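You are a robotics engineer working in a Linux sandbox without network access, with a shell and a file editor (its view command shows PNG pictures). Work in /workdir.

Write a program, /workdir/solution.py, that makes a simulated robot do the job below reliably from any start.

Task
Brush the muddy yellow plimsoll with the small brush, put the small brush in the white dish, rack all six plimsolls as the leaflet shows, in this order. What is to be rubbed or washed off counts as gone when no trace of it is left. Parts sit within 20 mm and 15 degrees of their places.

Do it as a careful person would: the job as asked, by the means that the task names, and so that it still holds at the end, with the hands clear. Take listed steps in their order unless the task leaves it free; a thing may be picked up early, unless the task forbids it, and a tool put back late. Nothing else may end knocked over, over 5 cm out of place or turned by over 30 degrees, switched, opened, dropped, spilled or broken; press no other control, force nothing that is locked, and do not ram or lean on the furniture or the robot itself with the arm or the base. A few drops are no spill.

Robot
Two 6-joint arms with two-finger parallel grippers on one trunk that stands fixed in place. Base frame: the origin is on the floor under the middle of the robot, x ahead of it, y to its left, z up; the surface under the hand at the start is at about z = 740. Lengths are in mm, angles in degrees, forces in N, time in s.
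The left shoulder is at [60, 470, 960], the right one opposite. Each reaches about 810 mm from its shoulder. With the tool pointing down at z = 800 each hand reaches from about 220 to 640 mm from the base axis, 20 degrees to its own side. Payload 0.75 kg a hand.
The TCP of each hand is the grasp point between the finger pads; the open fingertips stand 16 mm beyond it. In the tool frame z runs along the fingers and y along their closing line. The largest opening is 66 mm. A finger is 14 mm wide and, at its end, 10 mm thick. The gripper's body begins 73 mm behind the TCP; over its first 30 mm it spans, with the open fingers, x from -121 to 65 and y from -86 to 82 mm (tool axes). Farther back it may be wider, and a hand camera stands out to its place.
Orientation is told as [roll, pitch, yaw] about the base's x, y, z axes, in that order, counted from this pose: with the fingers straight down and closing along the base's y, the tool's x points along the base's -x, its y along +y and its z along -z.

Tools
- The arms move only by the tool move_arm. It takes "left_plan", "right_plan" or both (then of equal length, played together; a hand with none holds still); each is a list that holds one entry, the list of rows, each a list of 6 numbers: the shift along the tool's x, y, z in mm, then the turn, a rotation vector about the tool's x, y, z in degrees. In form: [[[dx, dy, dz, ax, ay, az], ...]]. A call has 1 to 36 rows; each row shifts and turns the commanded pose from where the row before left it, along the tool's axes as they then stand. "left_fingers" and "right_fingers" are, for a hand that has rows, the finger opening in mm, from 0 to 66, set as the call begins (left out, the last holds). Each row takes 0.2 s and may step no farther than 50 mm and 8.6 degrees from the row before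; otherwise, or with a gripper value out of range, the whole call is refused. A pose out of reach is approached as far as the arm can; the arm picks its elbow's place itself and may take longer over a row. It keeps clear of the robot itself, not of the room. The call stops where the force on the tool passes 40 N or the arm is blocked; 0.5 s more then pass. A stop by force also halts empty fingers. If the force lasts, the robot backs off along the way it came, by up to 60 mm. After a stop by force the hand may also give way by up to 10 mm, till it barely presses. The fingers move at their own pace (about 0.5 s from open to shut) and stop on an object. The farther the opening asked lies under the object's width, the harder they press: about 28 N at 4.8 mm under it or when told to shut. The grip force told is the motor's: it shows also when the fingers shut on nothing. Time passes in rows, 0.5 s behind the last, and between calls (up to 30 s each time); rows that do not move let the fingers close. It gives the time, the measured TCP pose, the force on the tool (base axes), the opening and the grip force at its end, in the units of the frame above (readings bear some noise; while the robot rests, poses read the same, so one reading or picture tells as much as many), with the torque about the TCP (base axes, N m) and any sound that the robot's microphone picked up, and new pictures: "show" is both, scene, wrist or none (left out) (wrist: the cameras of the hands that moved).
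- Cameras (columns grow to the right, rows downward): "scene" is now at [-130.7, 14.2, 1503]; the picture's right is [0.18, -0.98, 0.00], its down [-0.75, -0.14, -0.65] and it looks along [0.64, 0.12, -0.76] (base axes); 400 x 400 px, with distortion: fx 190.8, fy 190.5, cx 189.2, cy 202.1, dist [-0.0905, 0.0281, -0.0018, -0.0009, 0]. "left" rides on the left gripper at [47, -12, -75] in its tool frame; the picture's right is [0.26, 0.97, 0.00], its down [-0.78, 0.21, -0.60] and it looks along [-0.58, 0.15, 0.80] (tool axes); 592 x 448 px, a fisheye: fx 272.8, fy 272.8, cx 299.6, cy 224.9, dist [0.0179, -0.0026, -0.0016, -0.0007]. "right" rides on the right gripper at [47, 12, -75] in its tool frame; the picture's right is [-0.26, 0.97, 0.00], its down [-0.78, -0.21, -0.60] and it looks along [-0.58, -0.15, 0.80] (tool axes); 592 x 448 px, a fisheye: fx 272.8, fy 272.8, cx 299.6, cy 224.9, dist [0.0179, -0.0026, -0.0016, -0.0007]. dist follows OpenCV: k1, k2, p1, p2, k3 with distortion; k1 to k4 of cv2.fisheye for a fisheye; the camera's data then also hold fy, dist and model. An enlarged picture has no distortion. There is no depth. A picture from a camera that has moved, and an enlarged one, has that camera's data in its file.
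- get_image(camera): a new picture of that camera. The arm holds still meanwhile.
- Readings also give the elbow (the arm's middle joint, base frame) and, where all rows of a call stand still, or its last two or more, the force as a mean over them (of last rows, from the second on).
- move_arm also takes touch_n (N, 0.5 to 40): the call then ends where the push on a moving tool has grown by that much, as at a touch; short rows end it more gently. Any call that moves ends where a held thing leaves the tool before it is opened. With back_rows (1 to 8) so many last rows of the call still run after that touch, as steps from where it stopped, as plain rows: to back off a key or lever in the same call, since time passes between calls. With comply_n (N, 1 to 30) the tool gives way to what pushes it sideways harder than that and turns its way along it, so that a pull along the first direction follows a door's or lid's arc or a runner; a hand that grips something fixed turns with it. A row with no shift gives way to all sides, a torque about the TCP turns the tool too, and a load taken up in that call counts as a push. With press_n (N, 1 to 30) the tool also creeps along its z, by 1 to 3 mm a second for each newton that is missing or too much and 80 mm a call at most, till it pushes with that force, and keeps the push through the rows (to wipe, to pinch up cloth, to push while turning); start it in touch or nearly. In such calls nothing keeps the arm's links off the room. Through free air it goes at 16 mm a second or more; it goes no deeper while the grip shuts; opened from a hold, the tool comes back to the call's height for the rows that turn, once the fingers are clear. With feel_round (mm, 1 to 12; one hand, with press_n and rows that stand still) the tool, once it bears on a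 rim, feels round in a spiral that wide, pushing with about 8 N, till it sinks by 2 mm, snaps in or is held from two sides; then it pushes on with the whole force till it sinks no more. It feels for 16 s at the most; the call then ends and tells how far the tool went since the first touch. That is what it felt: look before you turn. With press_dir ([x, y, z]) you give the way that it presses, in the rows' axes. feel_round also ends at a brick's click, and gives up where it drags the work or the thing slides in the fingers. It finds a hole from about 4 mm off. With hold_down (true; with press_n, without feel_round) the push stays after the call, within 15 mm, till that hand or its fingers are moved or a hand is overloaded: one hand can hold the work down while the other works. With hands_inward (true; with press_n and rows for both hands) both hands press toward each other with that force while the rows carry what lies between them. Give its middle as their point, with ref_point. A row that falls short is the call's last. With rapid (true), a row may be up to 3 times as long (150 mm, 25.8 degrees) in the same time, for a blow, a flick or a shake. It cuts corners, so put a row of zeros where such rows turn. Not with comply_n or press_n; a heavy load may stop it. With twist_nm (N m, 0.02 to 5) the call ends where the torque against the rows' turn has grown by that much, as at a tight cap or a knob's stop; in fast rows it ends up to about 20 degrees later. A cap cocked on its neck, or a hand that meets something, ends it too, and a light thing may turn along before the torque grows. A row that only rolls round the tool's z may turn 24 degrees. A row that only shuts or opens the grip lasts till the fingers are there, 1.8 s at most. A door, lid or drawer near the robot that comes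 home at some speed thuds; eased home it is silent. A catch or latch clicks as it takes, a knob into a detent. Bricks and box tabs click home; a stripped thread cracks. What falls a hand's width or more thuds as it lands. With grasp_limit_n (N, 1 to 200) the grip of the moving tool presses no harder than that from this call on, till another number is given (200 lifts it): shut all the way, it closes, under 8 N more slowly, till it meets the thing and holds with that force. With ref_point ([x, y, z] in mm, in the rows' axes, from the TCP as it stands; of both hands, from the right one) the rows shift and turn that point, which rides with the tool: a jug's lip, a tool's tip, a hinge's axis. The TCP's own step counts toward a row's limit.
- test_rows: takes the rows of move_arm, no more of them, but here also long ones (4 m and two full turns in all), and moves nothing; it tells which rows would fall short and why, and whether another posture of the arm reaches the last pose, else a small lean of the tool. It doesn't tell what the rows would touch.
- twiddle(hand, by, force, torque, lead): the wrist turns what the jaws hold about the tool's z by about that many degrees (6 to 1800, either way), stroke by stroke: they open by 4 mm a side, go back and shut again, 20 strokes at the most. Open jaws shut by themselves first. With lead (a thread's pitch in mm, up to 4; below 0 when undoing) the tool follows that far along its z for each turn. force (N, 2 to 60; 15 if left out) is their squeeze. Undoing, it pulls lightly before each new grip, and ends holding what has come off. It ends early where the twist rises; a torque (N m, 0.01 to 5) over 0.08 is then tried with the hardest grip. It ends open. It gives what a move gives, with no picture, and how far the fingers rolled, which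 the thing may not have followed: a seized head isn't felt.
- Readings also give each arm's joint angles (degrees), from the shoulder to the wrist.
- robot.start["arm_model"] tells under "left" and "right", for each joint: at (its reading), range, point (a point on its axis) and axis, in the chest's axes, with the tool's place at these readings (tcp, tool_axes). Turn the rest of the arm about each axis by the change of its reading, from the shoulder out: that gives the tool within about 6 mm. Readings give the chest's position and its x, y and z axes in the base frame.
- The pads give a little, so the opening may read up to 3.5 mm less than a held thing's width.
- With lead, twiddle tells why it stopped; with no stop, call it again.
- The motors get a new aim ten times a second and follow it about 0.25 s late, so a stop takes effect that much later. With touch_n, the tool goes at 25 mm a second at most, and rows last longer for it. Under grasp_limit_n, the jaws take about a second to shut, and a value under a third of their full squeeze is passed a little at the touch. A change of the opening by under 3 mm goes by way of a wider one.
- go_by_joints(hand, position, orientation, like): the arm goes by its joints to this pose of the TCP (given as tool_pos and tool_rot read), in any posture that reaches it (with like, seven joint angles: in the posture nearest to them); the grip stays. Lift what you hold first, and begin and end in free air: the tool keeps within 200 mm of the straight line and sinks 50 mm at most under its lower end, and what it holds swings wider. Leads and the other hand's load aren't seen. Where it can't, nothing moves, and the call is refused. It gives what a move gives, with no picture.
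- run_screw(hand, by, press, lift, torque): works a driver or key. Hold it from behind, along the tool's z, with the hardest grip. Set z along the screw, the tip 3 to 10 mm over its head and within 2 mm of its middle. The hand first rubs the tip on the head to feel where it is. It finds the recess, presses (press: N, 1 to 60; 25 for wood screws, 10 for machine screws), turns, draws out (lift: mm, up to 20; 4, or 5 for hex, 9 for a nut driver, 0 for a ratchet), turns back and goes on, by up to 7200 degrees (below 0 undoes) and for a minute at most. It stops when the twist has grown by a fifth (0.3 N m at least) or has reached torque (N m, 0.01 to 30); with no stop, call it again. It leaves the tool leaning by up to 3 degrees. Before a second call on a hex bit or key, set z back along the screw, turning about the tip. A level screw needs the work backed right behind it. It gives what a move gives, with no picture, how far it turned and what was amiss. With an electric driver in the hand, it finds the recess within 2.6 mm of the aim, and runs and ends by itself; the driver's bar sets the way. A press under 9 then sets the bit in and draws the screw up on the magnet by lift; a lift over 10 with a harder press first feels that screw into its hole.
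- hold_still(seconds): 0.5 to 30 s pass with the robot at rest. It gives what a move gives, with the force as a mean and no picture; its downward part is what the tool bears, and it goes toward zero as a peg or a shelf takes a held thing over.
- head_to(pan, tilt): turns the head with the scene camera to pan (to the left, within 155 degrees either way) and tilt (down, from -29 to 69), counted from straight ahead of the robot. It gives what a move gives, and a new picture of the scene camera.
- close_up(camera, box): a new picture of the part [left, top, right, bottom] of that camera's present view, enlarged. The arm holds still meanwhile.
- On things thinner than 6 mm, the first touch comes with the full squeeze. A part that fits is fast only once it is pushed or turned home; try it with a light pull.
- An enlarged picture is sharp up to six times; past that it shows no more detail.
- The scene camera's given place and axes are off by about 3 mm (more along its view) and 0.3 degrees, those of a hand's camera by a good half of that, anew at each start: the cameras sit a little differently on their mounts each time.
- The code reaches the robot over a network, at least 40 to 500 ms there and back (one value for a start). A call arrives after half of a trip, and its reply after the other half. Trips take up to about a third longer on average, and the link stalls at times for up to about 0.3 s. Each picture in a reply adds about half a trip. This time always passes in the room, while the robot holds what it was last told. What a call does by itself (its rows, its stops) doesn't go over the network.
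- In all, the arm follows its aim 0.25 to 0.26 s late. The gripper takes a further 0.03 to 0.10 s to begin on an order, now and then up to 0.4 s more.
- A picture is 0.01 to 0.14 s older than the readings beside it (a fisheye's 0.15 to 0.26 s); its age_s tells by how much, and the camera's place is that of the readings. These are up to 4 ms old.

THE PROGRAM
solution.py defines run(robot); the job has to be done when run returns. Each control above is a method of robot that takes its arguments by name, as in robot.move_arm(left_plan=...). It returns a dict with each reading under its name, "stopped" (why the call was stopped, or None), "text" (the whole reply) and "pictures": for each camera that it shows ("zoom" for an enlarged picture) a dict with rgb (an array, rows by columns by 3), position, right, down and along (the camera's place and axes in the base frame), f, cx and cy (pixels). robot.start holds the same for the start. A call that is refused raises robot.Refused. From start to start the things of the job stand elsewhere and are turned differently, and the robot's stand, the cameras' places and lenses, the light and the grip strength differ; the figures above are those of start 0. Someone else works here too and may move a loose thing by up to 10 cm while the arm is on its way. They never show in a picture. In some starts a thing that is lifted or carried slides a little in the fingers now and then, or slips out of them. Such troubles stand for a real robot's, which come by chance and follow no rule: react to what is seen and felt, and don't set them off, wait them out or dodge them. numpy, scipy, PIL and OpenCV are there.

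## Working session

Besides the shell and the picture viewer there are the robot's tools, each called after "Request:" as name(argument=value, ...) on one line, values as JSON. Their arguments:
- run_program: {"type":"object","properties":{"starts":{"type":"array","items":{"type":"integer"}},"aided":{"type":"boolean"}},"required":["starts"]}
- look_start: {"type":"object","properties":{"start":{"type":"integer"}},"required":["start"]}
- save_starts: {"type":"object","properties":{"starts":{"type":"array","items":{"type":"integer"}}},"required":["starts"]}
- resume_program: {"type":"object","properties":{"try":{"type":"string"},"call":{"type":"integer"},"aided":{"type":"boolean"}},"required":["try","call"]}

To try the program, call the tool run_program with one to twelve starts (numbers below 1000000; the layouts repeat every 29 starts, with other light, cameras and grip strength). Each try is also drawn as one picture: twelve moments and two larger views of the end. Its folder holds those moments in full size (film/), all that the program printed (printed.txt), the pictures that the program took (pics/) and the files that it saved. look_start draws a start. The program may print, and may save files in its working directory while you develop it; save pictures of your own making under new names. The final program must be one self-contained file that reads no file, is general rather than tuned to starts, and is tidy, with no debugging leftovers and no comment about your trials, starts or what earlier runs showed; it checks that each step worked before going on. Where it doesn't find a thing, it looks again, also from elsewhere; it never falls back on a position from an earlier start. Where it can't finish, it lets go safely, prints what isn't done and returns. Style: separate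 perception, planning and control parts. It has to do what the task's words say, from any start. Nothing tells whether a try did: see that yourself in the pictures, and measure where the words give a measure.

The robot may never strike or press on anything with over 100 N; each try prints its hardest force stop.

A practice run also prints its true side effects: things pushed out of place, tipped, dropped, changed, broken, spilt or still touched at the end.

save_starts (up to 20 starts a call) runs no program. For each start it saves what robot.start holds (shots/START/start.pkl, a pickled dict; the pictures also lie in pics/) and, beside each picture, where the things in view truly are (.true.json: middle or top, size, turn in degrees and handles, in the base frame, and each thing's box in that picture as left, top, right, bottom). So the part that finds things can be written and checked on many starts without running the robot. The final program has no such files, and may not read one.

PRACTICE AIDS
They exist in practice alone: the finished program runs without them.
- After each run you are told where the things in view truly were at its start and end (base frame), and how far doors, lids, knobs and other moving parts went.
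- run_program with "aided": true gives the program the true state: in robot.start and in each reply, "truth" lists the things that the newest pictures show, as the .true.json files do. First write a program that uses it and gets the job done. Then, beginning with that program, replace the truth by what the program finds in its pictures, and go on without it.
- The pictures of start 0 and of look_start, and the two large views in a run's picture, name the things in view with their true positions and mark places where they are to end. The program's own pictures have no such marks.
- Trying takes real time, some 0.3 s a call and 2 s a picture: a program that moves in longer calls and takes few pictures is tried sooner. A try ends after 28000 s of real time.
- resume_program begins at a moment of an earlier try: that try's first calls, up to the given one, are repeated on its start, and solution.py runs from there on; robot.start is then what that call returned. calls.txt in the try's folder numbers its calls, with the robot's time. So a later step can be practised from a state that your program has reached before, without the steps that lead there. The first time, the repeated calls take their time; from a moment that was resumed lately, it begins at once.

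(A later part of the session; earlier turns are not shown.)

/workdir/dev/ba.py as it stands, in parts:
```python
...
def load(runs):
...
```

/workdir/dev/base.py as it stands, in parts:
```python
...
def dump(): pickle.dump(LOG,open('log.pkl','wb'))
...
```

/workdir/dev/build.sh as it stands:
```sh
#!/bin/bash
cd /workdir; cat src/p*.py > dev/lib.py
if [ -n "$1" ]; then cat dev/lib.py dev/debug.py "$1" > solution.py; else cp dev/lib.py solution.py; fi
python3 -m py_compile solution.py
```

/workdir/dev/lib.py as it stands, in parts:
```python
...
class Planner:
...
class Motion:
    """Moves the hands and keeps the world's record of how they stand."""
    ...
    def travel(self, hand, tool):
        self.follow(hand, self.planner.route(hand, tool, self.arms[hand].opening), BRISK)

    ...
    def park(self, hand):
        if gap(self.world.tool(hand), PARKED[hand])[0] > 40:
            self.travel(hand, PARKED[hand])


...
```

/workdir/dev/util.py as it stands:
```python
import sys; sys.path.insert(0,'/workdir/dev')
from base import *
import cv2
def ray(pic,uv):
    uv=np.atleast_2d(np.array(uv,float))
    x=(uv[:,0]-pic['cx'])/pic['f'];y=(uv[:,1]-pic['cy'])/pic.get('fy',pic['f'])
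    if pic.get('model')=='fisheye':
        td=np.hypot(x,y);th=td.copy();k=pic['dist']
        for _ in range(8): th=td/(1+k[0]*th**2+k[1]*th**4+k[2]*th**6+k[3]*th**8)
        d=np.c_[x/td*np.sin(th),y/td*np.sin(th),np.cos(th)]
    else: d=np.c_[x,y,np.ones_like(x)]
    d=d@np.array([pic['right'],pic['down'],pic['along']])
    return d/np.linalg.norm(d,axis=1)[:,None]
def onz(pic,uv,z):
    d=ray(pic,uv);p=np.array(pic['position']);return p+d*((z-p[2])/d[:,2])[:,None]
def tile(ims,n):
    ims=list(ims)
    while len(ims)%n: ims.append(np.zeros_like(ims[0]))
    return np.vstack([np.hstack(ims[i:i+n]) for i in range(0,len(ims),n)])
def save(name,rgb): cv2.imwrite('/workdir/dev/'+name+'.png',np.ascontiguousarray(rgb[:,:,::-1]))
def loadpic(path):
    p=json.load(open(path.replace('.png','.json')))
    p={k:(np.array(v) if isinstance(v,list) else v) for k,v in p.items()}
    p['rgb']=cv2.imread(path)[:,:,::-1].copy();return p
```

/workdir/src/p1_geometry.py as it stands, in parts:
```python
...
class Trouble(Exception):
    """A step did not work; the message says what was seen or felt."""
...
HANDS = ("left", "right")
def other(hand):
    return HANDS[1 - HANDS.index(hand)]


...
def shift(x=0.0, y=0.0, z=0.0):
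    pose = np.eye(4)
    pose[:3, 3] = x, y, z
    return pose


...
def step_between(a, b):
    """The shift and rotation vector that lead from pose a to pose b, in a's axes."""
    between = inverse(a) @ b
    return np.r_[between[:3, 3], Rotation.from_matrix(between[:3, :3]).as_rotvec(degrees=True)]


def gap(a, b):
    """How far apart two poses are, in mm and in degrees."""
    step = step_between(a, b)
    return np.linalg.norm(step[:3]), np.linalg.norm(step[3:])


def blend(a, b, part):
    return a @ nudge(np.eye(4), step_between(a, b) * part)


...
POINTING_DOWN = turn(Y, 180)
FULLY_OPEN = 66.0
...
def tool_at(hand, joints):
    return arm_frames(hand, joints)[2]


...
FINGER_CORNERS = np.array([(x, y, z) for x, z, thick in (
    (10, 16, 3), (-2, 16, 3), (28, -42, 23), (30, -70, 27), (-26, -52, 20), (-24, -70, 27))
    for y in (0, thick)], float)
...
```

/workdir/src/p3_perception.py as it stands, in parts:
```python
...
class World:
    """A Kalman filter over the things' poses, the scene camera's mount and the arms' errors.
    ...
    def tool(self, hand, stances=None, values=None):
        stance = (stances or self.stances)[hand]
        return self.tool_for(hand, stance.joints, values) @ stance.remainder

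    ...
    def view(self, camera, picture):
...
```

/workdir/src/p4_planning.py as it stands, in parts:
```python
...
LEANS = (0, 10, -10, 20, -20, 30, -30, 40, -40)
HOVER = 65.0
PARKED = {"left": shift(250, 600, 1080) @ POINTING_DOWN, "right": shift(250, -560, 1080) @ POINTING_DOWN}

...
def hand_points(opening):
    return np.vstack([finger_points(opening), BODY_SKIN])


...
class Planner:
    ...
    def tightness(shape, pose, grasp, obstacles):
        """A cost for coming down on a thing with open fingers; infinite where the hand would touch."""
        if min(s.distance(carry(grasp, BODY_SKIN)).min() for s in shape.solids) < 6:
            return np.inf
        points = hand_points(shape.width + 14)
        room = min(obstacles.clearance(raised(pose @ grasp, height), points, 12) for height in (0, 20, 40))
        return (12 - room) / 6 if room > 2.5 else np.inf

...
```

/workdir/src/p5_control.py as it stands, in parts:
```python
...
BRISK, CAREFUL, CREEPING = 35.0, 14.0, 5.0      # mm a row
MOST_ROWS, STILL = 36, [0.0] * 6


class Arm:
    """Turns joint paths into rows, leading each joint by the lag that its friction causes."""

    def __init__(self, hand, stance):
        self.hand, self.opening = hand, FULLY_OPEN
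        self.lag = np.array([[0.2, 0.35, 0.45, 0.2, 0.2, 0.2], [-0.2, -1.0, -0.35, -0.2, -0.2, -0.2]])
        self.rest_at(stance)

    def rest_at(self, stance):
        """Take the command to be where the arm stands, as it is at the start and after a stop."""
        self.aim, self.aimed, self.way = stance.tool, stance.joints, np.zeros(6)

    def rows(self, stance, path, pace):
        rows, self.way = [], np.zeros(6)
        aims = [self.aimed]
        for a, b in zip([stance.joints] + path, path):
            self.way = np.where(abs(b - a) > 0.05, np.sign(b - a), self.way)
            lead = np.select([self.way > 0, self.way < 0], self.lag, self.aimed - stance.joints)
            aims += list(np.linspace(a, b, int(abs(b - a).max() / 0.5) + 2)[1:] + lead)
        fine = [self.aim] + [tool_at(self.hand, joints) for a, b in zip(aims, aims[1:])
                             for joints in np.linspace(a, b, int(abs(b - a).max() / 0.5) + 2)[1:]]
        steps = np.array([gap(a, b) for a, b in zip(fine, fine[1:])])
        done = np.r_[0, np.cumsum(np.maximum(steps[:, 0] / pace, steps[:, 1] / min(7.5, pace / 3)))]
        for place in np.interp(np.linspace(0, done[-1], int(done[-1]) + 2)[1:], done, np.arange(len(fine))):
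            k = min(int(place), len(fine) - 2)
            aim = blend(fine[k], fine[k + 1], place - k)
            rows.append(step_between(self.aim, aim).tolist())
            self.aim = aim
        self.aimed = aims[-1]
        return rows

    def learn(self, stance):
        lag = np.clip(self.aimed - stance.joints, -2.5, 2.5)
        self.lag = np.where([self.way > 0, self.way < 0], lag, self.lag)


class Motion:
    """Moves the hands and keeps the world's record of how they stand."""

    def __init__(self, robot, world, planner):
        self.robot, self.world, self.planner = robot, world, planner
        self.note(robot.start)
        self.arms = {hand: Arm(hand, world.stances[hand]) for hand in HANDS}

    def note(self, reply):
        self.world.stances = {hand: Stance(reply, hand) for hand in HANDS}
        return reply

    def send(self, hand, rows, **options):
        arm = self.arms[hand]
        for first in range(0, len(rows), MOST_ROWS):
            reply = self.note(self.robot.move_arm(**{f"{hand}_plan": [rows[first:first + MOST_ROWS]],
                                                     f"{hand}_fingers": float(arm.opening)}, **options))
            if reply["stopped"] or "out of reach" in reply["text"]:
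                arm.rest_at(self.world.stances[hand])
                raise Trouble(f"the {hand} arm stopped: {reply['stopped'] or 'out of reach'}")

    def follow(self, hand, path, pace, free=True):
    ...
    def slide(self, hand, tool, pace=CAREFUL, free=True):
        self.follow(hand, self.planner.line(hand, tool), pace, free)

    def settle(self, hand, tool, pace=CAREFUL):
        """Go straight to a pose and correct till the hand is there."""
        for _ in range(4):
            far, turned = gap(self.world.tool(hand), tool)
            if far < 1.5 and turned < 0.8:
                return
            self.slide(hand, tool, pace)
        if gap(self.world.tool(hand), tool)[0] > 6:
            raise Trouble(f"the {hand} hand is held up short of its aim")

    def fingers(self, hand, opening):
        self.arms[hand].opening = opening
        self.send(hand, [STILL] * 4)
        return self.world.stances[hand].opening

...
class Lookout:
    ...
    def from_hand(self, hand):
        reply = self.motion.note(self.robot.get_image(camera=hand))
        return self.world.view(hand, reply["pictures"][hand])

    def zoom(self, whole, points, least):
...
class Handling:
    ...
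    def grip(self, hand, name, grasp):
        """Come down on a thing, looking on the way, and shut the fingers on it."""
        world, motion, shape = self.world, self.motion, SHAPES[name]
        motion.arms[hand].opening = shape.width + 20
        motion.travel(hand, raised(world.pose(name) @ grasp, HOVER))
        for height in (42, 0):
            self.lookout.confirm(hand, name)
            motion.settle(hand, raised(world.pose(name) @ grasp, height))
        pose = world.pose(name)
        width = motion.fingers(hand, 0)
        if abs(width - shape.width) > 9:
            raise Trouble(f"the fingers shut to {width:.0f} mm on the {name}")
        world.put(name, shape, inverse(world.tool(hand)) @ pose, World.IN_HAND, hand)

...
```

Request:
run_program(starts=[1], aided=true)

```text
start 1: the program crashed; ended at 9 s after 3 calls; force stops 0; side effects: none; picture: runs/008_start1/film.png
truly, at the start (base frame, mm): small brush middle [530.0, -119.0, 756.0], turned -16.0 degrees; muddy yellow plimsoll middle [363.0, 146.0, 763.0], turned -177.0 degrees; dish top [504.0, -239.0, 744.0], turned -76.0 degrees; left red plimsoll middle [369.0, -89.0, 763.0], turned 22.0 degrees; right red plimsoll middle [367.0, 394.0, 763.0], turned -165.0 degrees; right yellow plimsoll middle [364.0, 270.0, 763.0], turned -148.0 degrees; left blue plimsoll middle [358.0, 42.0, 763.0], turned -177.0 degrees; right blue plimsoll middle [384.0, 559.0, 763.0], turned 31.0 degrees; white dish middle [504.0, -239.0, 748.0], turned -76.0 degrees; plimsoll leaflet middle [719.0, 111.0, 873.0], turned -85.0 degrees
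truly, at the end (base frame, mm): small brush middle [530.0, -119.0, 756.0], turned -16.0 degrees; muddy yellow plimsoll middle [363.0, 146.0, 763.0], turned -177.0 degrees; dish top [504.0, -239.0, 744.0], turned -76.0 degrees; left red plimsoll middle [369.0, -89.0, 763.0], turned 22.0 degrees; right red plimsoll middle [367.0, 394.0, 763.0], turned -165.0 degrees; right yellow plimsoll middle [364.0, 270.0, 763.0], turned -148.0 degrees; left blue plimsoll middle [358.0, 42.0, 763.0], turned -177.0 degrees; right blue plimsoll middle [384.0, 559.0, 763.0], turned 31.0 degrees
  #1 t4 left rows 17 pos [249.7, 599.4, 1076.2] F [6.4, 2.1, 2.4] w 66.0 g 0.0 
  #2 t8 right rows 17 pos [249.6, -559.0, 1080.0] F [4.8, -1.3, 2.8] w 65.9 g 0.0 
Traceback (most recent call last):
  File "solution.py", line 1292, in run
    print('missing', lookout.survey())
                     ~~~~~~~~~~~~~~^^
  File "solution.py", line 1176, in survey
    overview, taken = self.overview(), []
                      ~~~~~~~~~~~~~^^
  File "solution.py", line 1143, in overview
    return self.zoom(self.head, WORK_AREA, 100)
           ~~~~~~~~~^^^^^^^^^^^^^^^^^^^^^^^^^^^
  File "solution.py", line 1140, in zoom
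    return self.world.view(whole.camera, self.motion.note(reply)["pictures"]["zoom"])
                                         ~~~~~~~~~~~~~~~~^^^^^^^
  File "solution.py", line 1069, in note
    self.world.stances = {hand: Stance(reply, hand) for hand in HANDS}
                                ~~~~~~^^^^^^^^^^^^^
  File "solution.py", line 453, in __init__
    self.tool = pose_read(reply, hand)
                ~~~~~~~~~^^^^^^^^^^^^^
  File "solution.py", line 444, in pose_read
    pose = shift(*reply[f"{hand}_tool_pos"])
                  ~~~~~^^^^^^^^^^^^^^^^^^^^
KeyError: 'left_tool_pos'
```

```bash
cd /workdir; sed -i 's/return self.world.view(whole.camera, self.motion.note(reply)\["pictures"\]\["zoom"\])/return self.world.view(whole.camera, reply["pictures"]["zoom"])/' src/p5_control.py
python3 - <<'E'
import pickle
L=pickle.load(open('/workdir/runs/007_start1/log.pkl','rb'))
for t in ('scene','z6'): print([list(o.keys()) for k,o in L if k==t][0])
print([o['text'] for k,o in L if k=='view'][0])
E
dev/build.sh dev/e1.py
```

```text
['stopped', 'text', 'taken', 'truth', 'pictures']
['stopped', 'text', '5.73 times; it has an f, cx and cy of its own', 'truth', 'pictures']
t: 17.0
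left_tool_pos: [337.8, 578.1, 875.1]
left_tool_rot: [2.9, -30.2, -32.6]
left_ft_force: [0.1, 0.7, 3.8]
left_mean force: [0.55, 1.08, 3.32]
left_wrist_torque: [-0.17, 0.04, -0.17]
left_gripper_width: 66.0
left_grasp_force: 0.0
left_joint angles: [-39.3, -4.6, 0.0, 140.8, 45.7, 40.2, -105.9]
left_elbow: [84.9, 494.3, 1264.0]
right_tool_pos: [252.2, -519.2, 1078.8]
right_tool_rot: [0.8, -0.1, -0.1]
right_ft_force: [3.7, -0.6, 2.0]
right_mean force: [3.62, -0.46, 1.38]
right_wrist_torque: [-0.11, -0.08, -0.04]
right_gripper_width: 65.9
right_grasp_force: 0.0
right_joint angles: [-15.2, -30.2, 0.0, 114.6, 0.8, 95.8, -15.1]
right_elbow: [-36.0, -443.1, 1251.2]
left joints allow a turn about the tool's z of: [70.0, -280.0]
chest position: [-0.0, 0.2, 960.0]
chest axes: [[1.0, 0.0, 0.0], [0.0, 1.0, 0.0], [0.0, 0.0, 1.0]]
head pan, tilt: [11.4, 53.8]
```

```bash
cd /workdir; python3 - <<'E'
p='src/p5_control.py';s=open(p).read()
s=s.replace('''        reply = self.motion.note(self.robot.get_image(camera=hand))
        return self.world.view(hand, reply["pictures"][hand])
''','''        return self.world.view(hand, self.motion.send(hand, [STILL], show="wrist")["pictures"][hand])
''')
s=s.replace('''            reply = self.note(self.robot.move_arm(**{f"{hand}_plan": [rows[first:first + MOST_ROWS]],
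                                                     f"{hand}_fingers": float(arm.opening)}, **options))
            if reply["stopped"] or "out of reach" in reply["text"]:
                arm.rest_at(self.world.stances[hand])
                raise Trouble(f"the {hand} arm stopped: {reply['stopped'] or 'out of reach'}")
''','''            orders = {f"{hand}_plan": [rows[first:first + MOST_ROWS]]}
            if arm.opening != arm.opening_sent:
                orders[f"{hand}_fingers"] = arm.opening_sent = float(arm.opening)
            reply = self.robot.move_arm(**orders, **options)
            self.note(reply)
            if reply["stopped"] or "out of reach" in reply["text"]:
                arm.rest_at(self.world.stances[hand])
                raise Trouble(f"the {hand} arm stopped: {reply['stopped'] or 'out of reach'}")
        return reply
''')
s=s.replace('''for hand in HANDS}
        return reply
''','''for hand in HANDS}
''')
s=s.replace("self.hand, self.opening = hand, FULLY_OPEN","self.hand, self.opening, self.opening_sent = hand, FULLY_OPEN, None")
open(p,'w').write(s)
E
dev/build.sh dev/e1.py
```

```text
(no output)
```

Request:
run_program(starts=[1], aided=true)

```text
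start 1: the program ran to its end; ended at 100 s after 33 calls; force stops 1, the hardest at 40 N; side effects: none; picture: runs/009_start1/film.png
truly, at the start (base frame, mm): small brush middle [530.0, -119.0, 756.0], turned -16.0 degrees; muddy yellow plimsoll middle [363.0, 146.0, 763.0], turned -177.0 degrees; dish top [504.0, -239.0, 744.0], turned -76.0 degrees; left red plimsoll middle [369.0, -89.0, 763.0], turned 22.0 degrees; right red plimsoll middle [367.0, 394.0, 763.0], turned -165.0 degrees; right yellow plimsoll middle [364.0, 270.0, 763.0], turned -148.0 degrees; left blue plimsoll middle [358.0, 42.0, 763.0], turned -177.0 degrees; right blue plimsoll middle [384.0, 559.0, 763.0], turned 31.0 degrees; white dish middle [504.0, -239.0, 748.0], turned -76.0 degrees; plimsoll leaflet middle [719.0, 111.0, 873.0], turned -85.0 degrees
truly, at the end (base frame, mm): small brush middle [530.0, -119.0, 756.0], turned -16.0 degrees; muddy yellow plimsoll middle [363.0, 146.0, 763.0], turned -177.0 degrees; dish top [504.0, -239.0, 744.0], turned -76.0 degrees; left red plimsoll middle [369.0, -89.0, 763.0], turned 22.0 degrees; right red plimsoll middle [367.0, 394.0, 763.0], turned -165.0 degrees; right yellow plimsoll middle [364.0, 270.0, 763.0], turned -148.0 degrees; left blue plimsoll middle [358.0, 42.0, 763.0], turned -177.0 degrees; right blue plimsoll middle [384.0, 559.0, 763.0], turned 31.0 degrees; white dish middle [504.0, -239.0, 748.0], turned -76.0 degrees; plimsoll leaflet middle [719.0, 111.0, 873.0], turned -85.0 degrees
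 g 0.1 
  #16 t54 left rows 1 pos [309.8, 306.0, 926.3] F [0.5, -0.2, 1.4] w 66.0 g 0.1 
  obs 10 left rack:151/152 dish:78/78 lrp:84/99 rrp:103/103 lyp:91/100 ryp:95/101 lbp:88/98
  #17 t58 left rows 14 pos [249.6, 599.1, 1083.4] F [1.2, 0.9, -3.8] w 66.0 g 0.1 
  #18 t63 right rows 17 pos [332.0, -135.3, 960.8] F [-5.3, -6.4, -1.0] w 65.9 g 0.1 
  #19 t64 right rows 1 pos [332.2, -135.2, 960.9] F [-4.5, -6.2, -1.5] w 65.9 g 0.1 
  obs 11 right rack:155/166 dish:63/63 lrp:79/79 lbp:29/33 brush:47/47
  #20 t68 right rows 9 pos [320.3, -122.4, 927.7] F [-1.5, -1.3, 0.9] w 65.9 g 0.0 
  #21 t69 right rows 1 pos [320.3, -122.4, 927.6] F [-1.8, -2.3, 0.5] w 65.9 g 0.1 
  obs 12 right rack:84/98 dish:44/44 lrp:79/79 rrp:73/98 lyp:83/98 ryp:70/100 lbp:87/95 rbp:89/102 brush:51/60
  #22 t74 right rows 16 pos [322.0, -123.7, 929.4] F [3.7, 6.2, -1.7] w 65.9 g 0.1 
  #23 t75 right rows 1 pos [322.0, -123.7, 929.5] F [4.3, 5.4, -1.6] w 65.9 g 0.0 
  obs 13 right leaflet:11/11 dish:65/65 lrp:67/67 lyp:25/25 lbp:55/61 brush:60/60
  #24 t80 right rows 18 pos [255.4, -561.1, 1081.5] F [4.3, -2.5, 2.1] w 65.9 g 0.0 
brush right cost 1.7479069131168405 goal [ 503.1 -237.5  744. ] 13.643370134172551 grasp [ 0.  0. 24.] [-0.  0. -1.] plan s 0.7614531517028809
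  #25 t87 right rows 25 pos [528.9, -114.0, 834.2] F [-13.9, -8.7, -0.2] w 56.9 g 0.0 
  #26 t88 right rows 1 pos [529.0, -114.0, 834.3] F [-13.4, -10.2, 0.8] w 56.9 g 0.1 
  obs 14 right rack:5/14 dish:31/35 lrp:71/83 lbp:47/64 brush:60/60
  #27 t90 right rows 4 pos [529.5, -109.4, 812.6] F [0.0, 0.6, 3.2] w 56.9 g 0.1 
  #28 t92 right rows 3 pos [523.9, -114.2, 798.2] F [2.1, 2.0, -3.4] w 56.9 g 0.1 
  #29 t93 right rows 4 pos [527.6, -111.7, 811.7] F [-4.1, -2.2, -3.1] w 56.9 g 0.1 
  #30 t94 right rows 3 pos [527.9, -110.9, 808.6] F [14.4, 10.8, -3.8] w 56.9 g 0.0 
  #31 t95 right rows 1 pos [527.9, -110.8, 808.8] F [11.3, 8.9, -3.1] w 56.9 g 0.2 
  obs 15 right dish:14/16 lrp:68/83 lbp:29/51 brush:60/60
  #32 t98 right rows 7 pos [530.8, -108.0, 787.6] F [0.7, -1.0, 21.5] w 54.6 g 0.1 
  #33 t100 right rows 4 pos [532.1, -108.6, 788.7] F [-0.1, 0.1, 1.9] w 57.4 g 0.0 stopped in row 4 (right hand): the force on the tool passed its limit at 40 N (the readings are from after the stop); the commanded pose is now the measured one
TROUBLE the right arm stopped: stopped in row 4 (right hand): the force on the tool passed its limit at 40 N (the readings are from after the stop); the commanded pose is now the measured one
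```

```bash
cd /workdir; head -60 runs/009_start1/printed.txt; ls runs/009_start1; python3 - <<'E'
import sys; sys.path.insert(0,'dev')
from util import *
ims=[cv2.imread(f'runs/009_start1/obs{i:03d}.jpg')[:,:,::-1] for i in (14,15)]
import glob
f=sorted(glob.glob('runs/009_start1/film/*'));print(f)
ims.append(cv2.resize(cv2.imread(f[-1])[:,:,::-1],(592,448)))
save('m',tile(ims,3))
E
```

```text
  #1 t4 left rows 17 pos [249.7, 599.4, 1076.2] F [6.4, 2.1, 2.4] w 66.0 g 0.0 
  #2 t8 right rows 17 pos [249.6, -559.0, 1080.0] F [4.8, -1.3, 2.8] w 65.9 g 0.0 
  obs 1 scene dish:94/94 lrp:78/82 brush:60/60
  obs 2 scene rack:101/101 rrp:96/103 ryp:103/113 rbp:98/103
  obs 3 scene rack:52/52 dish:55/55 lrp:92/98 lbp:104/112 brush:60/60
  obs 4 scene rack:136/137 rrp:97/103 lyp:93/102 ryp:103/113
  obs 5 scene rack:28/28 rrp:97/103 rbp:101/104
  obs 6 scene rack:110/110 lrp:75/79 lyp:93/102 lbp:104/112 brush:25/25
  obs 7 scene rack:64/64 dish:86/86 lrp:92/96 lbp:61/65 brush:60/60
missing []
rack [531.5 201.3 739.8] 0
leaflet [634.7 105.4 740.2] 5
dish [ 503.5 -236.5  739.9] 14
left red plimsoll [368.2 -87.  740. ] 22
right red plimsoll [366.  394.6 740. ] -165
left yellow plimsoll [362.4 147.  740.1] -177
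right yellow plimsoll [363.4 270.8 740.2] -148
left blue plimsoll [357.1  43.7 739.9] -177
right blue plimsoll [382.9 558.6 739.9] 31
brush [ 528.5 -116.7  740. ] -16
  #11 t41 left rows 13 pos [316.3, 303.6, 963.6] F [3.0, -0.6, 3.6] w 66.0 g 0.0 
  #12 t42 left rows 1 pos [316.2, 303.6, 963.5] F [2.4, -2.0, 2.1] w 66.0 g 0.1 
  obs 8 left rack:164/170 leaflet:10/12 rrp:98/102 lyp:42/42 ryp:100/105 rbp:97/100
  #13 t47 left rows 9 pos [312.2, 300.8, 928.7] F [2.4, -1.1, 2.9] w 66.0 g 0.0 
  #14 t48 left rows 1 pos [312.1, 300.8, 928.5] F [0.9, -1.1, 3.1] w 66.0 g 0.0 
  obs 9 left rack:96/96 leaflet:10/11 rrp:92/100 lyp:64/74 ryp:100/104 lbp:34/34
  #15 t53 left rows 16 pos [309.8, 306.0, 926.3] F [0.2, -0.2, 1.1] w 66.0 g 0.1 
  #16 t54 left rows 1 pos [309.8, 306.0, 926.3] F [0.5, -0.2, 1.4] w 66.0 g 0.1 
  obs 10 left rack:151/152 dish:78/78 lrp:84/99 rrp:103/103 lyp:91/100 ryp:95/101 lbp:88/98
  #17 t58 left rows 14 pos [249.6, 599.1, 1083.4] F [1.2, 0.9, -3.8] w 66.0 g 0.1 
  #18 t63 right rows 17 pos [332.0, -135.3, 960.8] F [-5.3, -6.4, -1.0] w 65.9 g 0.1 
  #19 t64 right rows 1 pos [332.2, -135.2, 960.9] F [-4.5, -6.2, -1.5] w 65.9 g 0.1 
  obs 11 right rack:155/166 dish:63/63 lrp:79/79 lbp:29/33 brush:47/47
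  #20 t68 right rows 9 pos [320.3, -122.4, 927.7] F [-1.5, -1.3, 0.9] w 65.9 g 0.0 
  #21 t69 right rows 1 pos [320.3, -122.4, 927.6] F [-1.8, -2.3, 0.5] w 65.9 g 0.1 
  obs 12 right rack:84/98 dish:44/44 lrp:79/79 rrp:73/98 lyp:83/98 ryp:70/100 lbp:87/95 rbp:89/102 brush:51/60
  #22 t74 right rows 16 pos [322.0, -123.7, 929.4] F [3.7, 6.2, -1.7] w 65.9 g 0.1 
  #23 t75 right rows 1 pos [322.0, -123.7, 929.5] F [4.3, 5.4, -1.6] w 65.9 g 0.0 
  obs 13 right leaflet:11/11 dish:65/65 lrp:67/67 lyp:25/25 lbp:55/61 brush:60/60
  #24 t80 right rows 18 pos [255.4, -561.1, 1081.5] F [4.3, -2.5, 2.1] w 65.9 g 0.0 
brush right cost 1.7479069131168405 goal [ 503.1 -237.5  744. ] 13.643370134172551 grasp [ 0.  0. 24.] [-0.  0. -1.] plan s 0.7614531517028809
  #25 t87 right rows 25 pos [528.9, -114.0, 834.2] F [-13.9, -8.7, -0.2] w 56.9 g 0.0 
  #26 t88 right rows 1 pos [529.0, -114.0, 834.3] F [-13.4, -10.2, 0.8] w 56.9 g 0.1 
  obs 14 right rack:5/14 dish:31/35 lrp:71/83 lbp:47/64 brush:60/60
  #27 t90 right rows 4 pos [529.5, -109.4, 812.6] F [0.0, 0.6, 3.2] w 56.9 g 0.1 
  #28 t92 right rows 3 pos [523.9, -114.2, 798.2] F [2.1, 2.0, -3.4] w 56.9 g 0.1 
  #29 t93 right rows 4 pos [527.6, -111.7, 811.7] F [-4.1, -2.2, -3.1] w 56.9 g 0.1 
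  #30 t94 right rows 3 pos [527.9, -110.9, 808.6] F [14.4, 10.8, -3.8] w 56.9 g 0.0 
  #31 t95 right rows 1 pos [527.9, -110.8, 808.8] F [11.3, 8.9, -3.1] w 56.9 g 0.2 
  obs 15 right dish:14/16 lrp:68/83 lbp:29/51 brush:60/60
  #32 t98 right rows 7 pos [530.8, -108.0, 787.6] F [0.7, -1.0, 21.5] w 54.6 g 0.1 
  #33 t100 right rows 4 pos [532.1, -108.6, 788.7] F [-0.1, 0.1, 1.9] w 57.4 g 0.0 stopped in row 4 (right hand): the force on the tool passed its limit at 40 N (the readings are from after the stop); the commanded pose is now the measured one
TROUBLE the right arm stopped: stopped in row 4 (right hand): the force on the tool passed its limit at 40 N (the readings are from after the stop); the commanded pose is now the measured one
calls.txt
film
film.png
obs001.jpg
obs002.jpg
obs003.jpg
obs004.jpg
obs005.jpg
obs006.jpg
obs007.jpg
obs008.jpg
obs009.jpg
obs010.jpg
obs011.jpg
obs012.jpg
obs013.jpg
obs014.jpg
obs015.jpg
pics
printed.txt
solution.py
['runs/009_start1/film/00_0s.png', 'runs/009_start1/film/01_9s.png', 'runs/009_start1/film/02_22s.png', 'runs/009_start1/film/03_27s.png', 'runs/009_start1/film/04_41s.png', 'runs/009_start1/film/05_47s.png', 'runs/009_start1/film/06_58s.png', 'runs/009_start1/film/07_68s.png', 'runs/009_start1/film/08_81s.png', 'runs/009_start1/film/09_87s.png', 'runs/009_start1/film/10_98s.png', 'runs/009_start1/film/11_100s.png']
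```

View /workdir/dev/m.png

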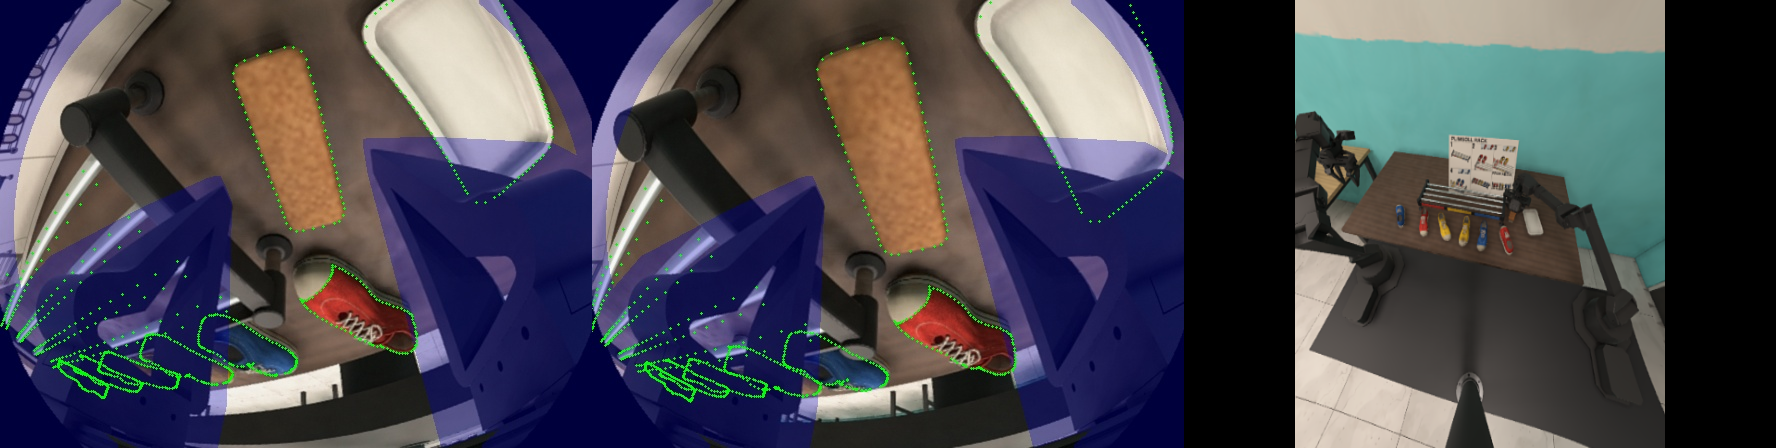

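View /workdir/runs/009_start1/film.png

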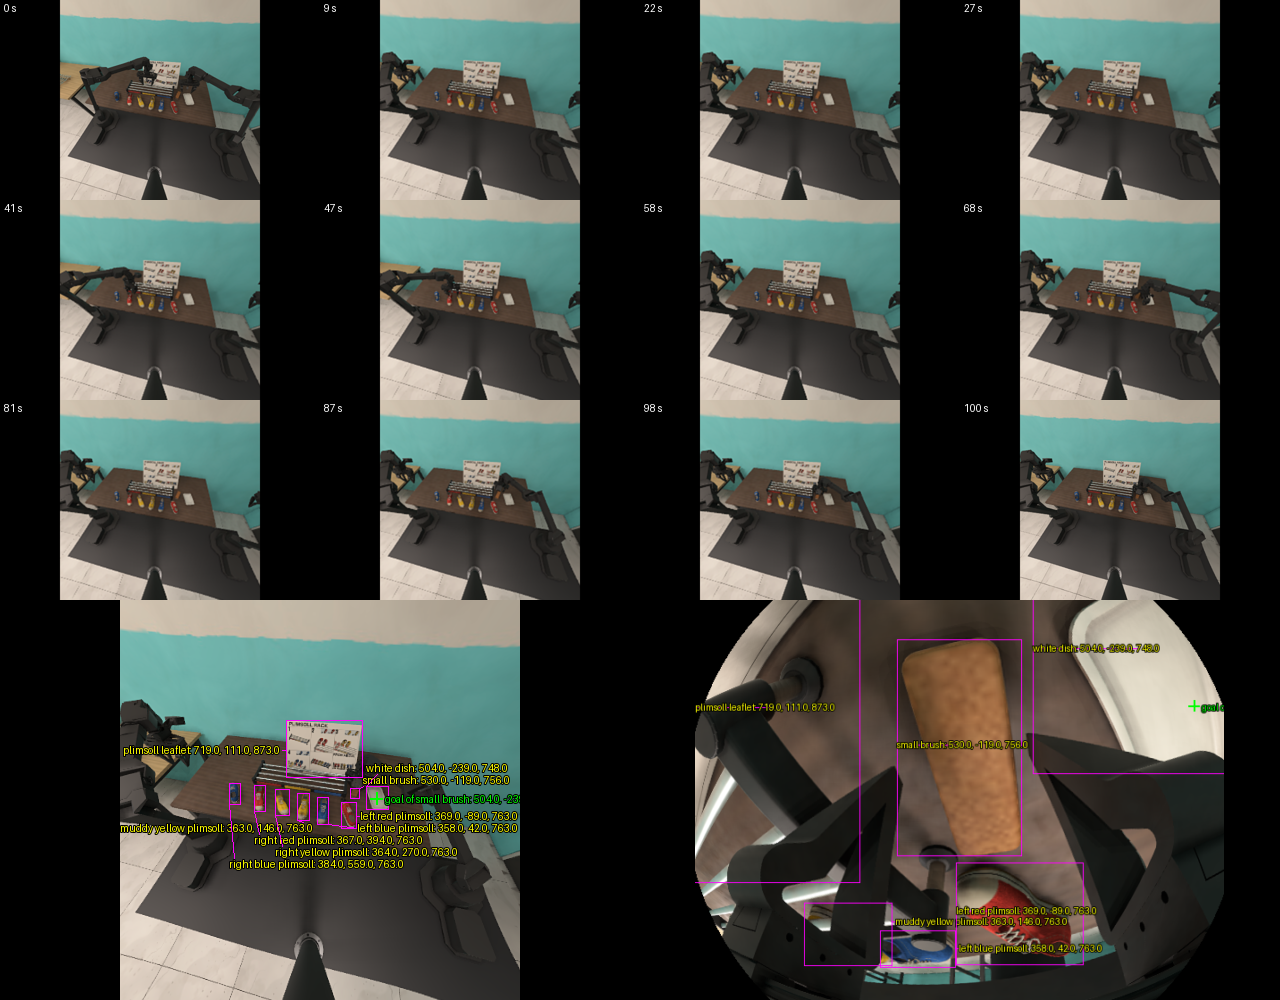

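```bash
cd /workdir; cat > dev/e2.py <<'E'

def run(robot):
    np.set_printoptions(precision=2)
    world = World(); planner = Planner(world); motion = Motion(robot, world, planner)
    LOG = []
    for h, p in (('right', (480, -200, 900)), ('left', (380, 400, 900))):
        motion.park(other(h))
        motion.travel(h, shift(*p) @ POINTING_DOWN)
        arm = motion.arms[h]
        def go(q, n=1, still=2):
            rows = []
            for a in np.linspace(arm.aimed, q, n + 1)[1:]:
                t = tool_at(h, a); rows.append(step_between(arm.aim, t).tolist()); arm.aim = t
            arm.aimed = q
            r = motion.send(h, rows + [STILL] * still)
            s = world.stances[h]
            LOG.append((h, q, s.joints, n, r['t']))
            print(h, n, 'cmd', q - q0, 'read', s.joints - q0, 'lag', q - s.joints, 'F', s.force)
        q0 = arm.aimed.copy()
        e = np.array([1, 1, -1, 1, 1, 1.])
        for k in (0, 0, .3, .6, .9, 1.2, 1.5, 1.8, 1.8, 1.5, 1.2, .9, .6, .3, 0, -.3, -.6, -.6): go(q0 + k * e)
        for k, n in ((2, 1), (-2, 1), (2, 4), (-2, 4), (3, 2), (4, 1), (5, 1), (3, 1), (1, 2), (0,1)): go(q0 + k * e, n)
        e = np.array([1, 1, 1, 1, -1, 1.])
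        for k, n in ((2, 1), (-2, 1), (2, 4), (-2, 4), (3, 2), (4, 1), (5, 1), (3, 1), (1, 2)): go(q0 + k * e, n)
    pickle.dump(LOG, open('log.pkl', 'wb'))
E
dev/build.sh dev/e2.py
```

```text
(no output)
```

Request:
run_program(starts=[1], aided=true)

```text
start 1: the program crashed; ended at 31 s after 22 calls; force stops 0; side effects: none; picture: runs/010_start1/film.png
truly, at the start (base frame, mm): small brush middle [530.0, -119.0, 756.0], turned -16.0 degrees; muddy yellow plimsoll middle [363.0, 146.0, 763.0], turned -177.0 degrees; dish top [504.0, -239.0, 744.0], turned -76.0 degrees; left red plimsoll middle [369.0, -89.0, 763.0], turned 22.0 degrees; right red plimsoll middle [367.0, 394.0, 763.0], turned -165.0 degrees; right yellow plimsoll middle [364.0, 270.0, 763.0], turned -148.0 degrees; left blue plimsoll middle [358.0, 42.0, 763.0], turned -177.0 degrees; right blue plimsoll middle [384.0, 559.0, 763.0], turned 31.0 degrees; white dish middle [504.0, -239.0, 748.0], turned -76.0 degrees; plimsoll leaflet middle [719.0, 111.0, 873.0], turned -85.0 degrees
truly, at the end (base frame, mm): small brush middle [530.0, -119.0, 756.0], turned -16.0 degrees; muddy yellow plimsoll middle [363.0, 146.0, 763.0], turned -177.0 degrees; dish top [504.0, -239.0, 744.0], turned -76.0 degrees; left red plimsoll middle [369.0, -89.0, 763.0], turned 22.0 degrees; right red plimsoll middle [367.0, 394.0, 763.0], turned -165.0 degrees; right yellow plimsoll middle [364.0, 270.0, 763.0], turned -148.0 degrees; left blue plimsoll middle [358.0, 42.0, 763.0], turned -177.0 degrees; right blue plimsoll middle [384.0, 559.0, 763.0], turned 31.0 degrees; white dish middle [504.0, -239.0, 748.0], turned -76.0 degrees; plimsoll leaflet middle [719.0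, 111.0, 873.0], turned -85.0 degrees
39  1.94  1.71  1.61] lag [ 0.25  0.53 -0.41 -0.14  0.09  0.19] F [-8.4 -5.7 -0.5]
right 1 cmd [ 1.5  1.5 -1.5  1.5  1.5  1.5] read [ 1.52  1.25 -1.35  1.97  1.56  1.57] lag [-0.02  0.25 -0.15 -0.47 -0.06 -0.07] F [-0.2  0.7  1. ]
right 1 cmd [ 1.2  1.2 -1.2  1.2  1.2  1.2] read [ 1.43  1.19 -1.29  1.45  1.53  1.61] lag [-0.23  0.01  0.09 -0.25 -0.33 -0.41] F [-5.2 -2.7 -0.7]
right 1 cmd [ 0.9  0.9 -0.9  0.9  0.9  0.9] read [ 0.91  1.2  -1.32  1.51  1.52  0.57] lag [-0.01 -0.3   0.42 -0.61 -0.62  0.33] F [-0.3  0.4 -0.3]
right 1 cmd [ 0.6  0.6 -0.6  0.6  0.6  0.6] read [ 0.86  1.23 -1.4   0.88  1.37  0.68] lag [-0.26 -0.63  0.8  -0.28 -0.77 -0.08] F [3.7 2.1 0. ]
right 1 cmd [ 0.3  0.3 -0.3  0.3  0.3  0.3] read [ 0.36  1.18 -0.75  0.71  0.52  0.22] lag [-0.06 -0.88  0.45 -0.41 -0.22  0.08] F [9.5 6.2 0.4]
right 1 cmd [0. 0. 0. 0. 0. 0.] read [ 0.07  1.18 -0.74  0.56  0.49  0.07] lag [-0.07 -1.18  0.74 -0.56 -0.49 -0.07] F [ 8.4  6.4 -0.7]
right 1 cmd [-0.3 -0.3  0.3 -0.3 -0.3 -0.3] read [-0.13  0.82  0.09  0.16 -0.21 -0.02] lag [-0.17 -1.12  0.21 -0.46 -0.09 -0.28] F [11.2  7.7 -0.7]
right 1 cmd [-0.6 -0.6  0.6 -0.6 -0.6 -0.6] read [-0.5   0.63  0.1  -0.1  -0.23 -0.81] lag [-0.1  -1.23  0.5  -0.5  -0.37  0.21] F [10.5  7.4 -1. ]
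right 1 cmd [-0.6 -0.6  0.6 -0.6 -0.6 -0.6] read [-0.5   0.62  0.08 -0.1  -0.2  -0.81] lag [-0.1  -1.22  0.52 -0.5  -0.4   0.21] F [10.   5.8 -2.3]
right 1 cmd [ 2.  2. -2.  2.  2.  2.] read [ 2.13  1.72 -1.89  2.12  2.01  1.85] lag [-0.13  0.28 -0.11 -0.12 -0.01  0.15] F [-10.1  -6.9  -1.2]
Traceback (most recent call last):
  File "solution.py", line 1309, in run
    for k, n in ((2, 1), (-2, 1), (2, 4), (-2, 4), (3, 2), (4, 1), (5, 1), (3, 1), (1, 2), (0,1)): go(q0 + k * e, n)
                                                                                                   ~~^^^^^^^^^^^^^^^
  File "solution.py", line 1302, in go
    r = motion.send(h, rows + [STILL] * still)
  File "solution.py", line 1077, in send
    reply = self.robot.move_arm(**orders, **options)
Refused: row 1 steps farther than a row can; nothing moved
```

```bash
cd /workdir; cut -c1-175 runs/010_start1/printed.txt | sed 's/read.*lag/lag/'
```

```text
right 1 cmd [0. 0. 0. 0. 0. 0.] lag [ 0.1   0.47 -0.24 -0.2  -0.43  0.  ] F [-7.8 -4.7  0.3]
right 1 cmd [0. 0. 0. 0. 0. 0.] lag [ 0.11  0.43 -0.15 -0.2  -0.48  0.11] F [-7.1 -5.2 -0.4]
right 1 cmd [ 0.3  0.3 -0.3  0.3  0.3  0.3] lag [ 0.14  0.52 -0.36  0.1  -0.06  0.14] F [-8.8 -5.5  0. ]
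right 1 cmd [ 0.6  0.6 -0.6  0.6  0.6  0.6] lag [ 0.37  0.34 -0.21 -0.29 -0.01  0.35] F [-8.2 -6.1 -1. ]
right 1 cmd [ 0.9  0.9 -0.9  0.9  0.9  0.9] lag [ 0.23  0.45 -0.19 -0.18 -0.32  0.36] F [-8.2 -6.8 -1.1]
right 1 cmd [ 1.2  1.2 -1.2  1.2  1.2  1.2] lag [ 0.14  0.66 -0.42  0.11  0.    0.27] F [-4.9 -3.5  1.1]
right 1 cmd [ 1.5  1.5 -1.5  1.5  1.5  1.5] lag [ 0.04  0.49 -0.43  0.18  0.16  0.33] F [-6.6 -5.8  0.3]
right 1 cmd [ 1.8  1.8 -1.8  1.8  1.8  1.8] lag [ 0.27  0.57 -0.49 -0.14  0.13  0.21] F [-8.5 -6.5 -0.4]
right 1 cmd [ 1.8  1.8 -1.8  1.8  1.8  1.8] lag [ 0.25  0.53 -0.41 -0.14  0.09  0.19] F [-8.4 -5.7 -0.5]
right 1 cmd [ 1.5  1.5 -1.5  1.5  1.5  1.5] lag [-0.02  0.25 -0.15 -0.47 -0.06 -0.07] F [-0.2  0.7  1. ]
right 1 cmd [ 1.2  1.2 -1.2  1.2  1.2  1.2] lag [-0.23  0.01  0.09 -0.25 -0.33 -0.41] F [-5.2 -2.7 -0.7]
right 1 cmd [ 0.9  0.9 -0.9  0.9  0.9  0.9] lag [-0.01 -0.3   0.42 -0.61 -0.62  0.33] F [-0.3  0.4 -0.3]
right 1 cmd [ 0.6  0.6 -0.6  0.6  0.6  0.6] lag [-0.26 -0.63  0.8  -0.28 -0.77 -0.08] F [3.7 2.1 0. ]
right 1 cmd [ 0.3  0.3 -0.3  0.3  0.3  0.3] lag [-0.06 -0.88  0.45 -0.41 -0.22  0.08] F [9.5 6.2 0.4]
right 1 cmd [0. 0. 0. 0. 0. 0.] lag [-0.07 -1.18  0.74 -0.56 -0.49 -0.07] F [ 8.4  6.4 -0.7]
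right 1 cmd [-0.3 -0.3  0.3 -0.3 -0.3 -0.3] lag [-0.17 -1.12  0.21 -0.46 -0.09 -0.28] F [11.2  7.7 -0.7]
right 1 cmd [-0.6 -0.6  0.6 -0.6 -0.6 -0.6] lag [-0.1  -1.23  0.5  -0.5  -0.37  0.21] F [10.5  7.4 -1. ]
right 1 cmd [-0.6 -0.6  0.6 -0.6 -0.6 -0.6] lag [-0.1  -1.22  0.52 -0.5  -0.4   0.21] F [10.   5.8 -2.3]
right 1 cmd [ 2.  2. -2.  2.  2.  2.] lag [-0.13  0.28 -0.11 -0.12 -0.01  0.15] F [-10.1  -6.9  -1.2]
Traceback (most recent call last):
  File "solution.py", line 1309, in run
    for k, n in ((2, 1), (-2, 1), (2, 4), (-2, 4), (3, 2), (4, 1), (5, 1), (3, 1), (1, 2), (0,1)): go(q0 + k * e, n)
                                                                                                   ~~^^^^^^^^^^^^^^^
  File "solution.py", line 1302, in go
    r = motion.send(h, rows + [STILL] * still)
  File "solution.py", line 1077, in send
    reply = self.robot.move_arm(**orders, **options)
Refused: row 1 steps farther than a row can; nothing moved
```

```bash
cd /workdir; python3 - <<'E'
p='src/p5_control.py';s=open(p).read()
a=s.index('class Arm:');b=s.index('class Motion:')
s=s[:a]+'''class Arm:
    """Turns joint paths into rows, leading each joint by the lag that its friction causes."""

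    USUAL_LAG = np.array([[0.15, 0.4, 0.45, 0.15, 0.15, 0.2], [-0.15, -1.05, -0.3, -0.25, -0.25, -0.2]])

    def __init__(self, hand, stance):
        self.hand, self.opening, self.opening_sent = hand, FULLY_OPEN, None
        self.lag = self.USUAL_LAG.copy()
        self.rest_at(stance)

    def rest_at(self, stance):
        """Take the command to be where the arm stands, as it is at the start and after a stop."""
        self.aim, self.aimed, self.run = stance.tool, stance.joints, np.zeros(6)

    def rows(self, stance, path, pace):
        """Rows along the waypoints, of at most `pace` mm each and slowing down at the end."""
        aims, lead, self.run = [self.aimed], self.aimed - stance.joints, np.zeros(6)
        way = np.zeros(6)
        for a, b in zip([stance.joints] + path, path):
            self.run = np.where(self.run * (b - a) < 0, 0, self.run) + b - a
            way = np.where(abs(self.run) > 0.15, np.sign(self.run), way)
            aims += list(between(a, b) + np.select([way > 0, way < 0], self.lag, lead))
        fine = [self.aim] + [tool_at(self.hand, joints) for a, b in zip(aims, aims[1:]) for joints in between(a, b)]
        steps = np.array([gap(a, b) for a, b in zip(fine, fine[1:])])
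        done = np.r_[0, np.cumsum(np.maximum(steps[:, 0] / pace, steps[:, 1] / min(7.5, pace / 3)))]
        sizes = np.r_[0.5, np.ones(max(0, int(done[-1]))), 0.5, 0.2]
        rows = []
        for place in np.interp(np.cumsum(sizes) / sizes.sum() * done[-1], done, np.arange(len(fine))):
            k = min(int(place), len(fine) - 2)
            aim = blend(fine[k], fine[k + 1], place - k)
            rows.append(step_between(self.aim, aim).tolist())
            self.aim = aim
        self.aimed = aims[-1]
        return rows

    def learn(self, stance):
        """Joints that have just run some way show their lag in that direction."""
        lag = np.clip(self.aimed - stance.joints, self.USUAL_LAG - 1.2, self.USUAL_LAG + 1.2)
        self.lag += np.array([self.run > 0.8, self.run < -0.8]) * 0.6 * (lag - self.lag)


'''+s[b:]
s=s.replace('''MOST_ROWS, STILL = 36, [0.0] * 6
''','''MOST_ROWS, STILL = 36, [0.0] * 6


def between(a, b):
    """Joint angles in small steps from a, exclusive, to b."""
    return np.linspace(a, b, int(abs(b - a).max() / 0.5) + 2)[1:]
''')
a=s.index('    def settle(');b=s.index('    def fingers(')
s=s[:a]+'''    def settle(self, hand, tool, pace=CAREFUL):
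        """Go straight to a pose, and correct once if the hand is not there."""
        for _ in range(2):
            self.slide(hand, tool, pace)
            miss = gap(self.world.tool(hand), tool)[0]
            if miss > 12:
                raise Trouble(f"the {hand} hand is held up {miss:.0f} mm short of its aim")
            if miss < 3.5:
                return

'''+s[b:]
s=s.replace("motion.arms[hand].opening = shape.width + 20","motion.arms[hand].opening = shape.width + PLAY").replace("for height in (42, 0):","for height in (38, 0):")
open(p,'w').write(s)
p='src/p4_planning.py';s=open(p).read()
s=s.replace("HOVER = 65.0\n","HOVER = 70.0\nPLAY = 16.0         # by how much the fingers are wider than what they come down on\n")
s=s.replace("hand_points(shape.width + 14)","hand_points(shape.width + PLAY)").replace("return (12 - room) / 6 if room > 2.5 else np.inf","return ((12 - room) / 4) ** 2 if room > 2 else np.inf")
open(p,'w').write(s)
p='src/p1_geometry.py';s=open(p).read()
s=s.replace("(10, 16, 3), (-2, 16, 3), (28, -42, 23), (30, -70, 27), (-26, -52, 20), (-24, -70, 27))","(10, 16, 6), (-4, 16, 6), (28, -42, 25), (30, -70, 27), (-26, -52, 23), (-24, -70, 27))")
open(p,'w').write(s)
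E
cat >> dev/debug.py <<'E'
_follow = Motion.follow
def _fo(self, hand, path, *a, **k):
    _follow(self, hand, path, *a, **k)
    s = self.world.stances[hand]; arm = self.arms[hand]
    with np.printoptions(precision=2):
        print('     miss', (tool_at(hand, s.joints) - tool_at(hand, path[-1]))[:3, 3].round(1), 'q', s.joints.round(), 'run', arm.run.round(1), 'lag', arm.aimed - s.joints)
Motion.follow = _fo
E
dev/build.sh dev/e1.py
```

```text
(no output)
```

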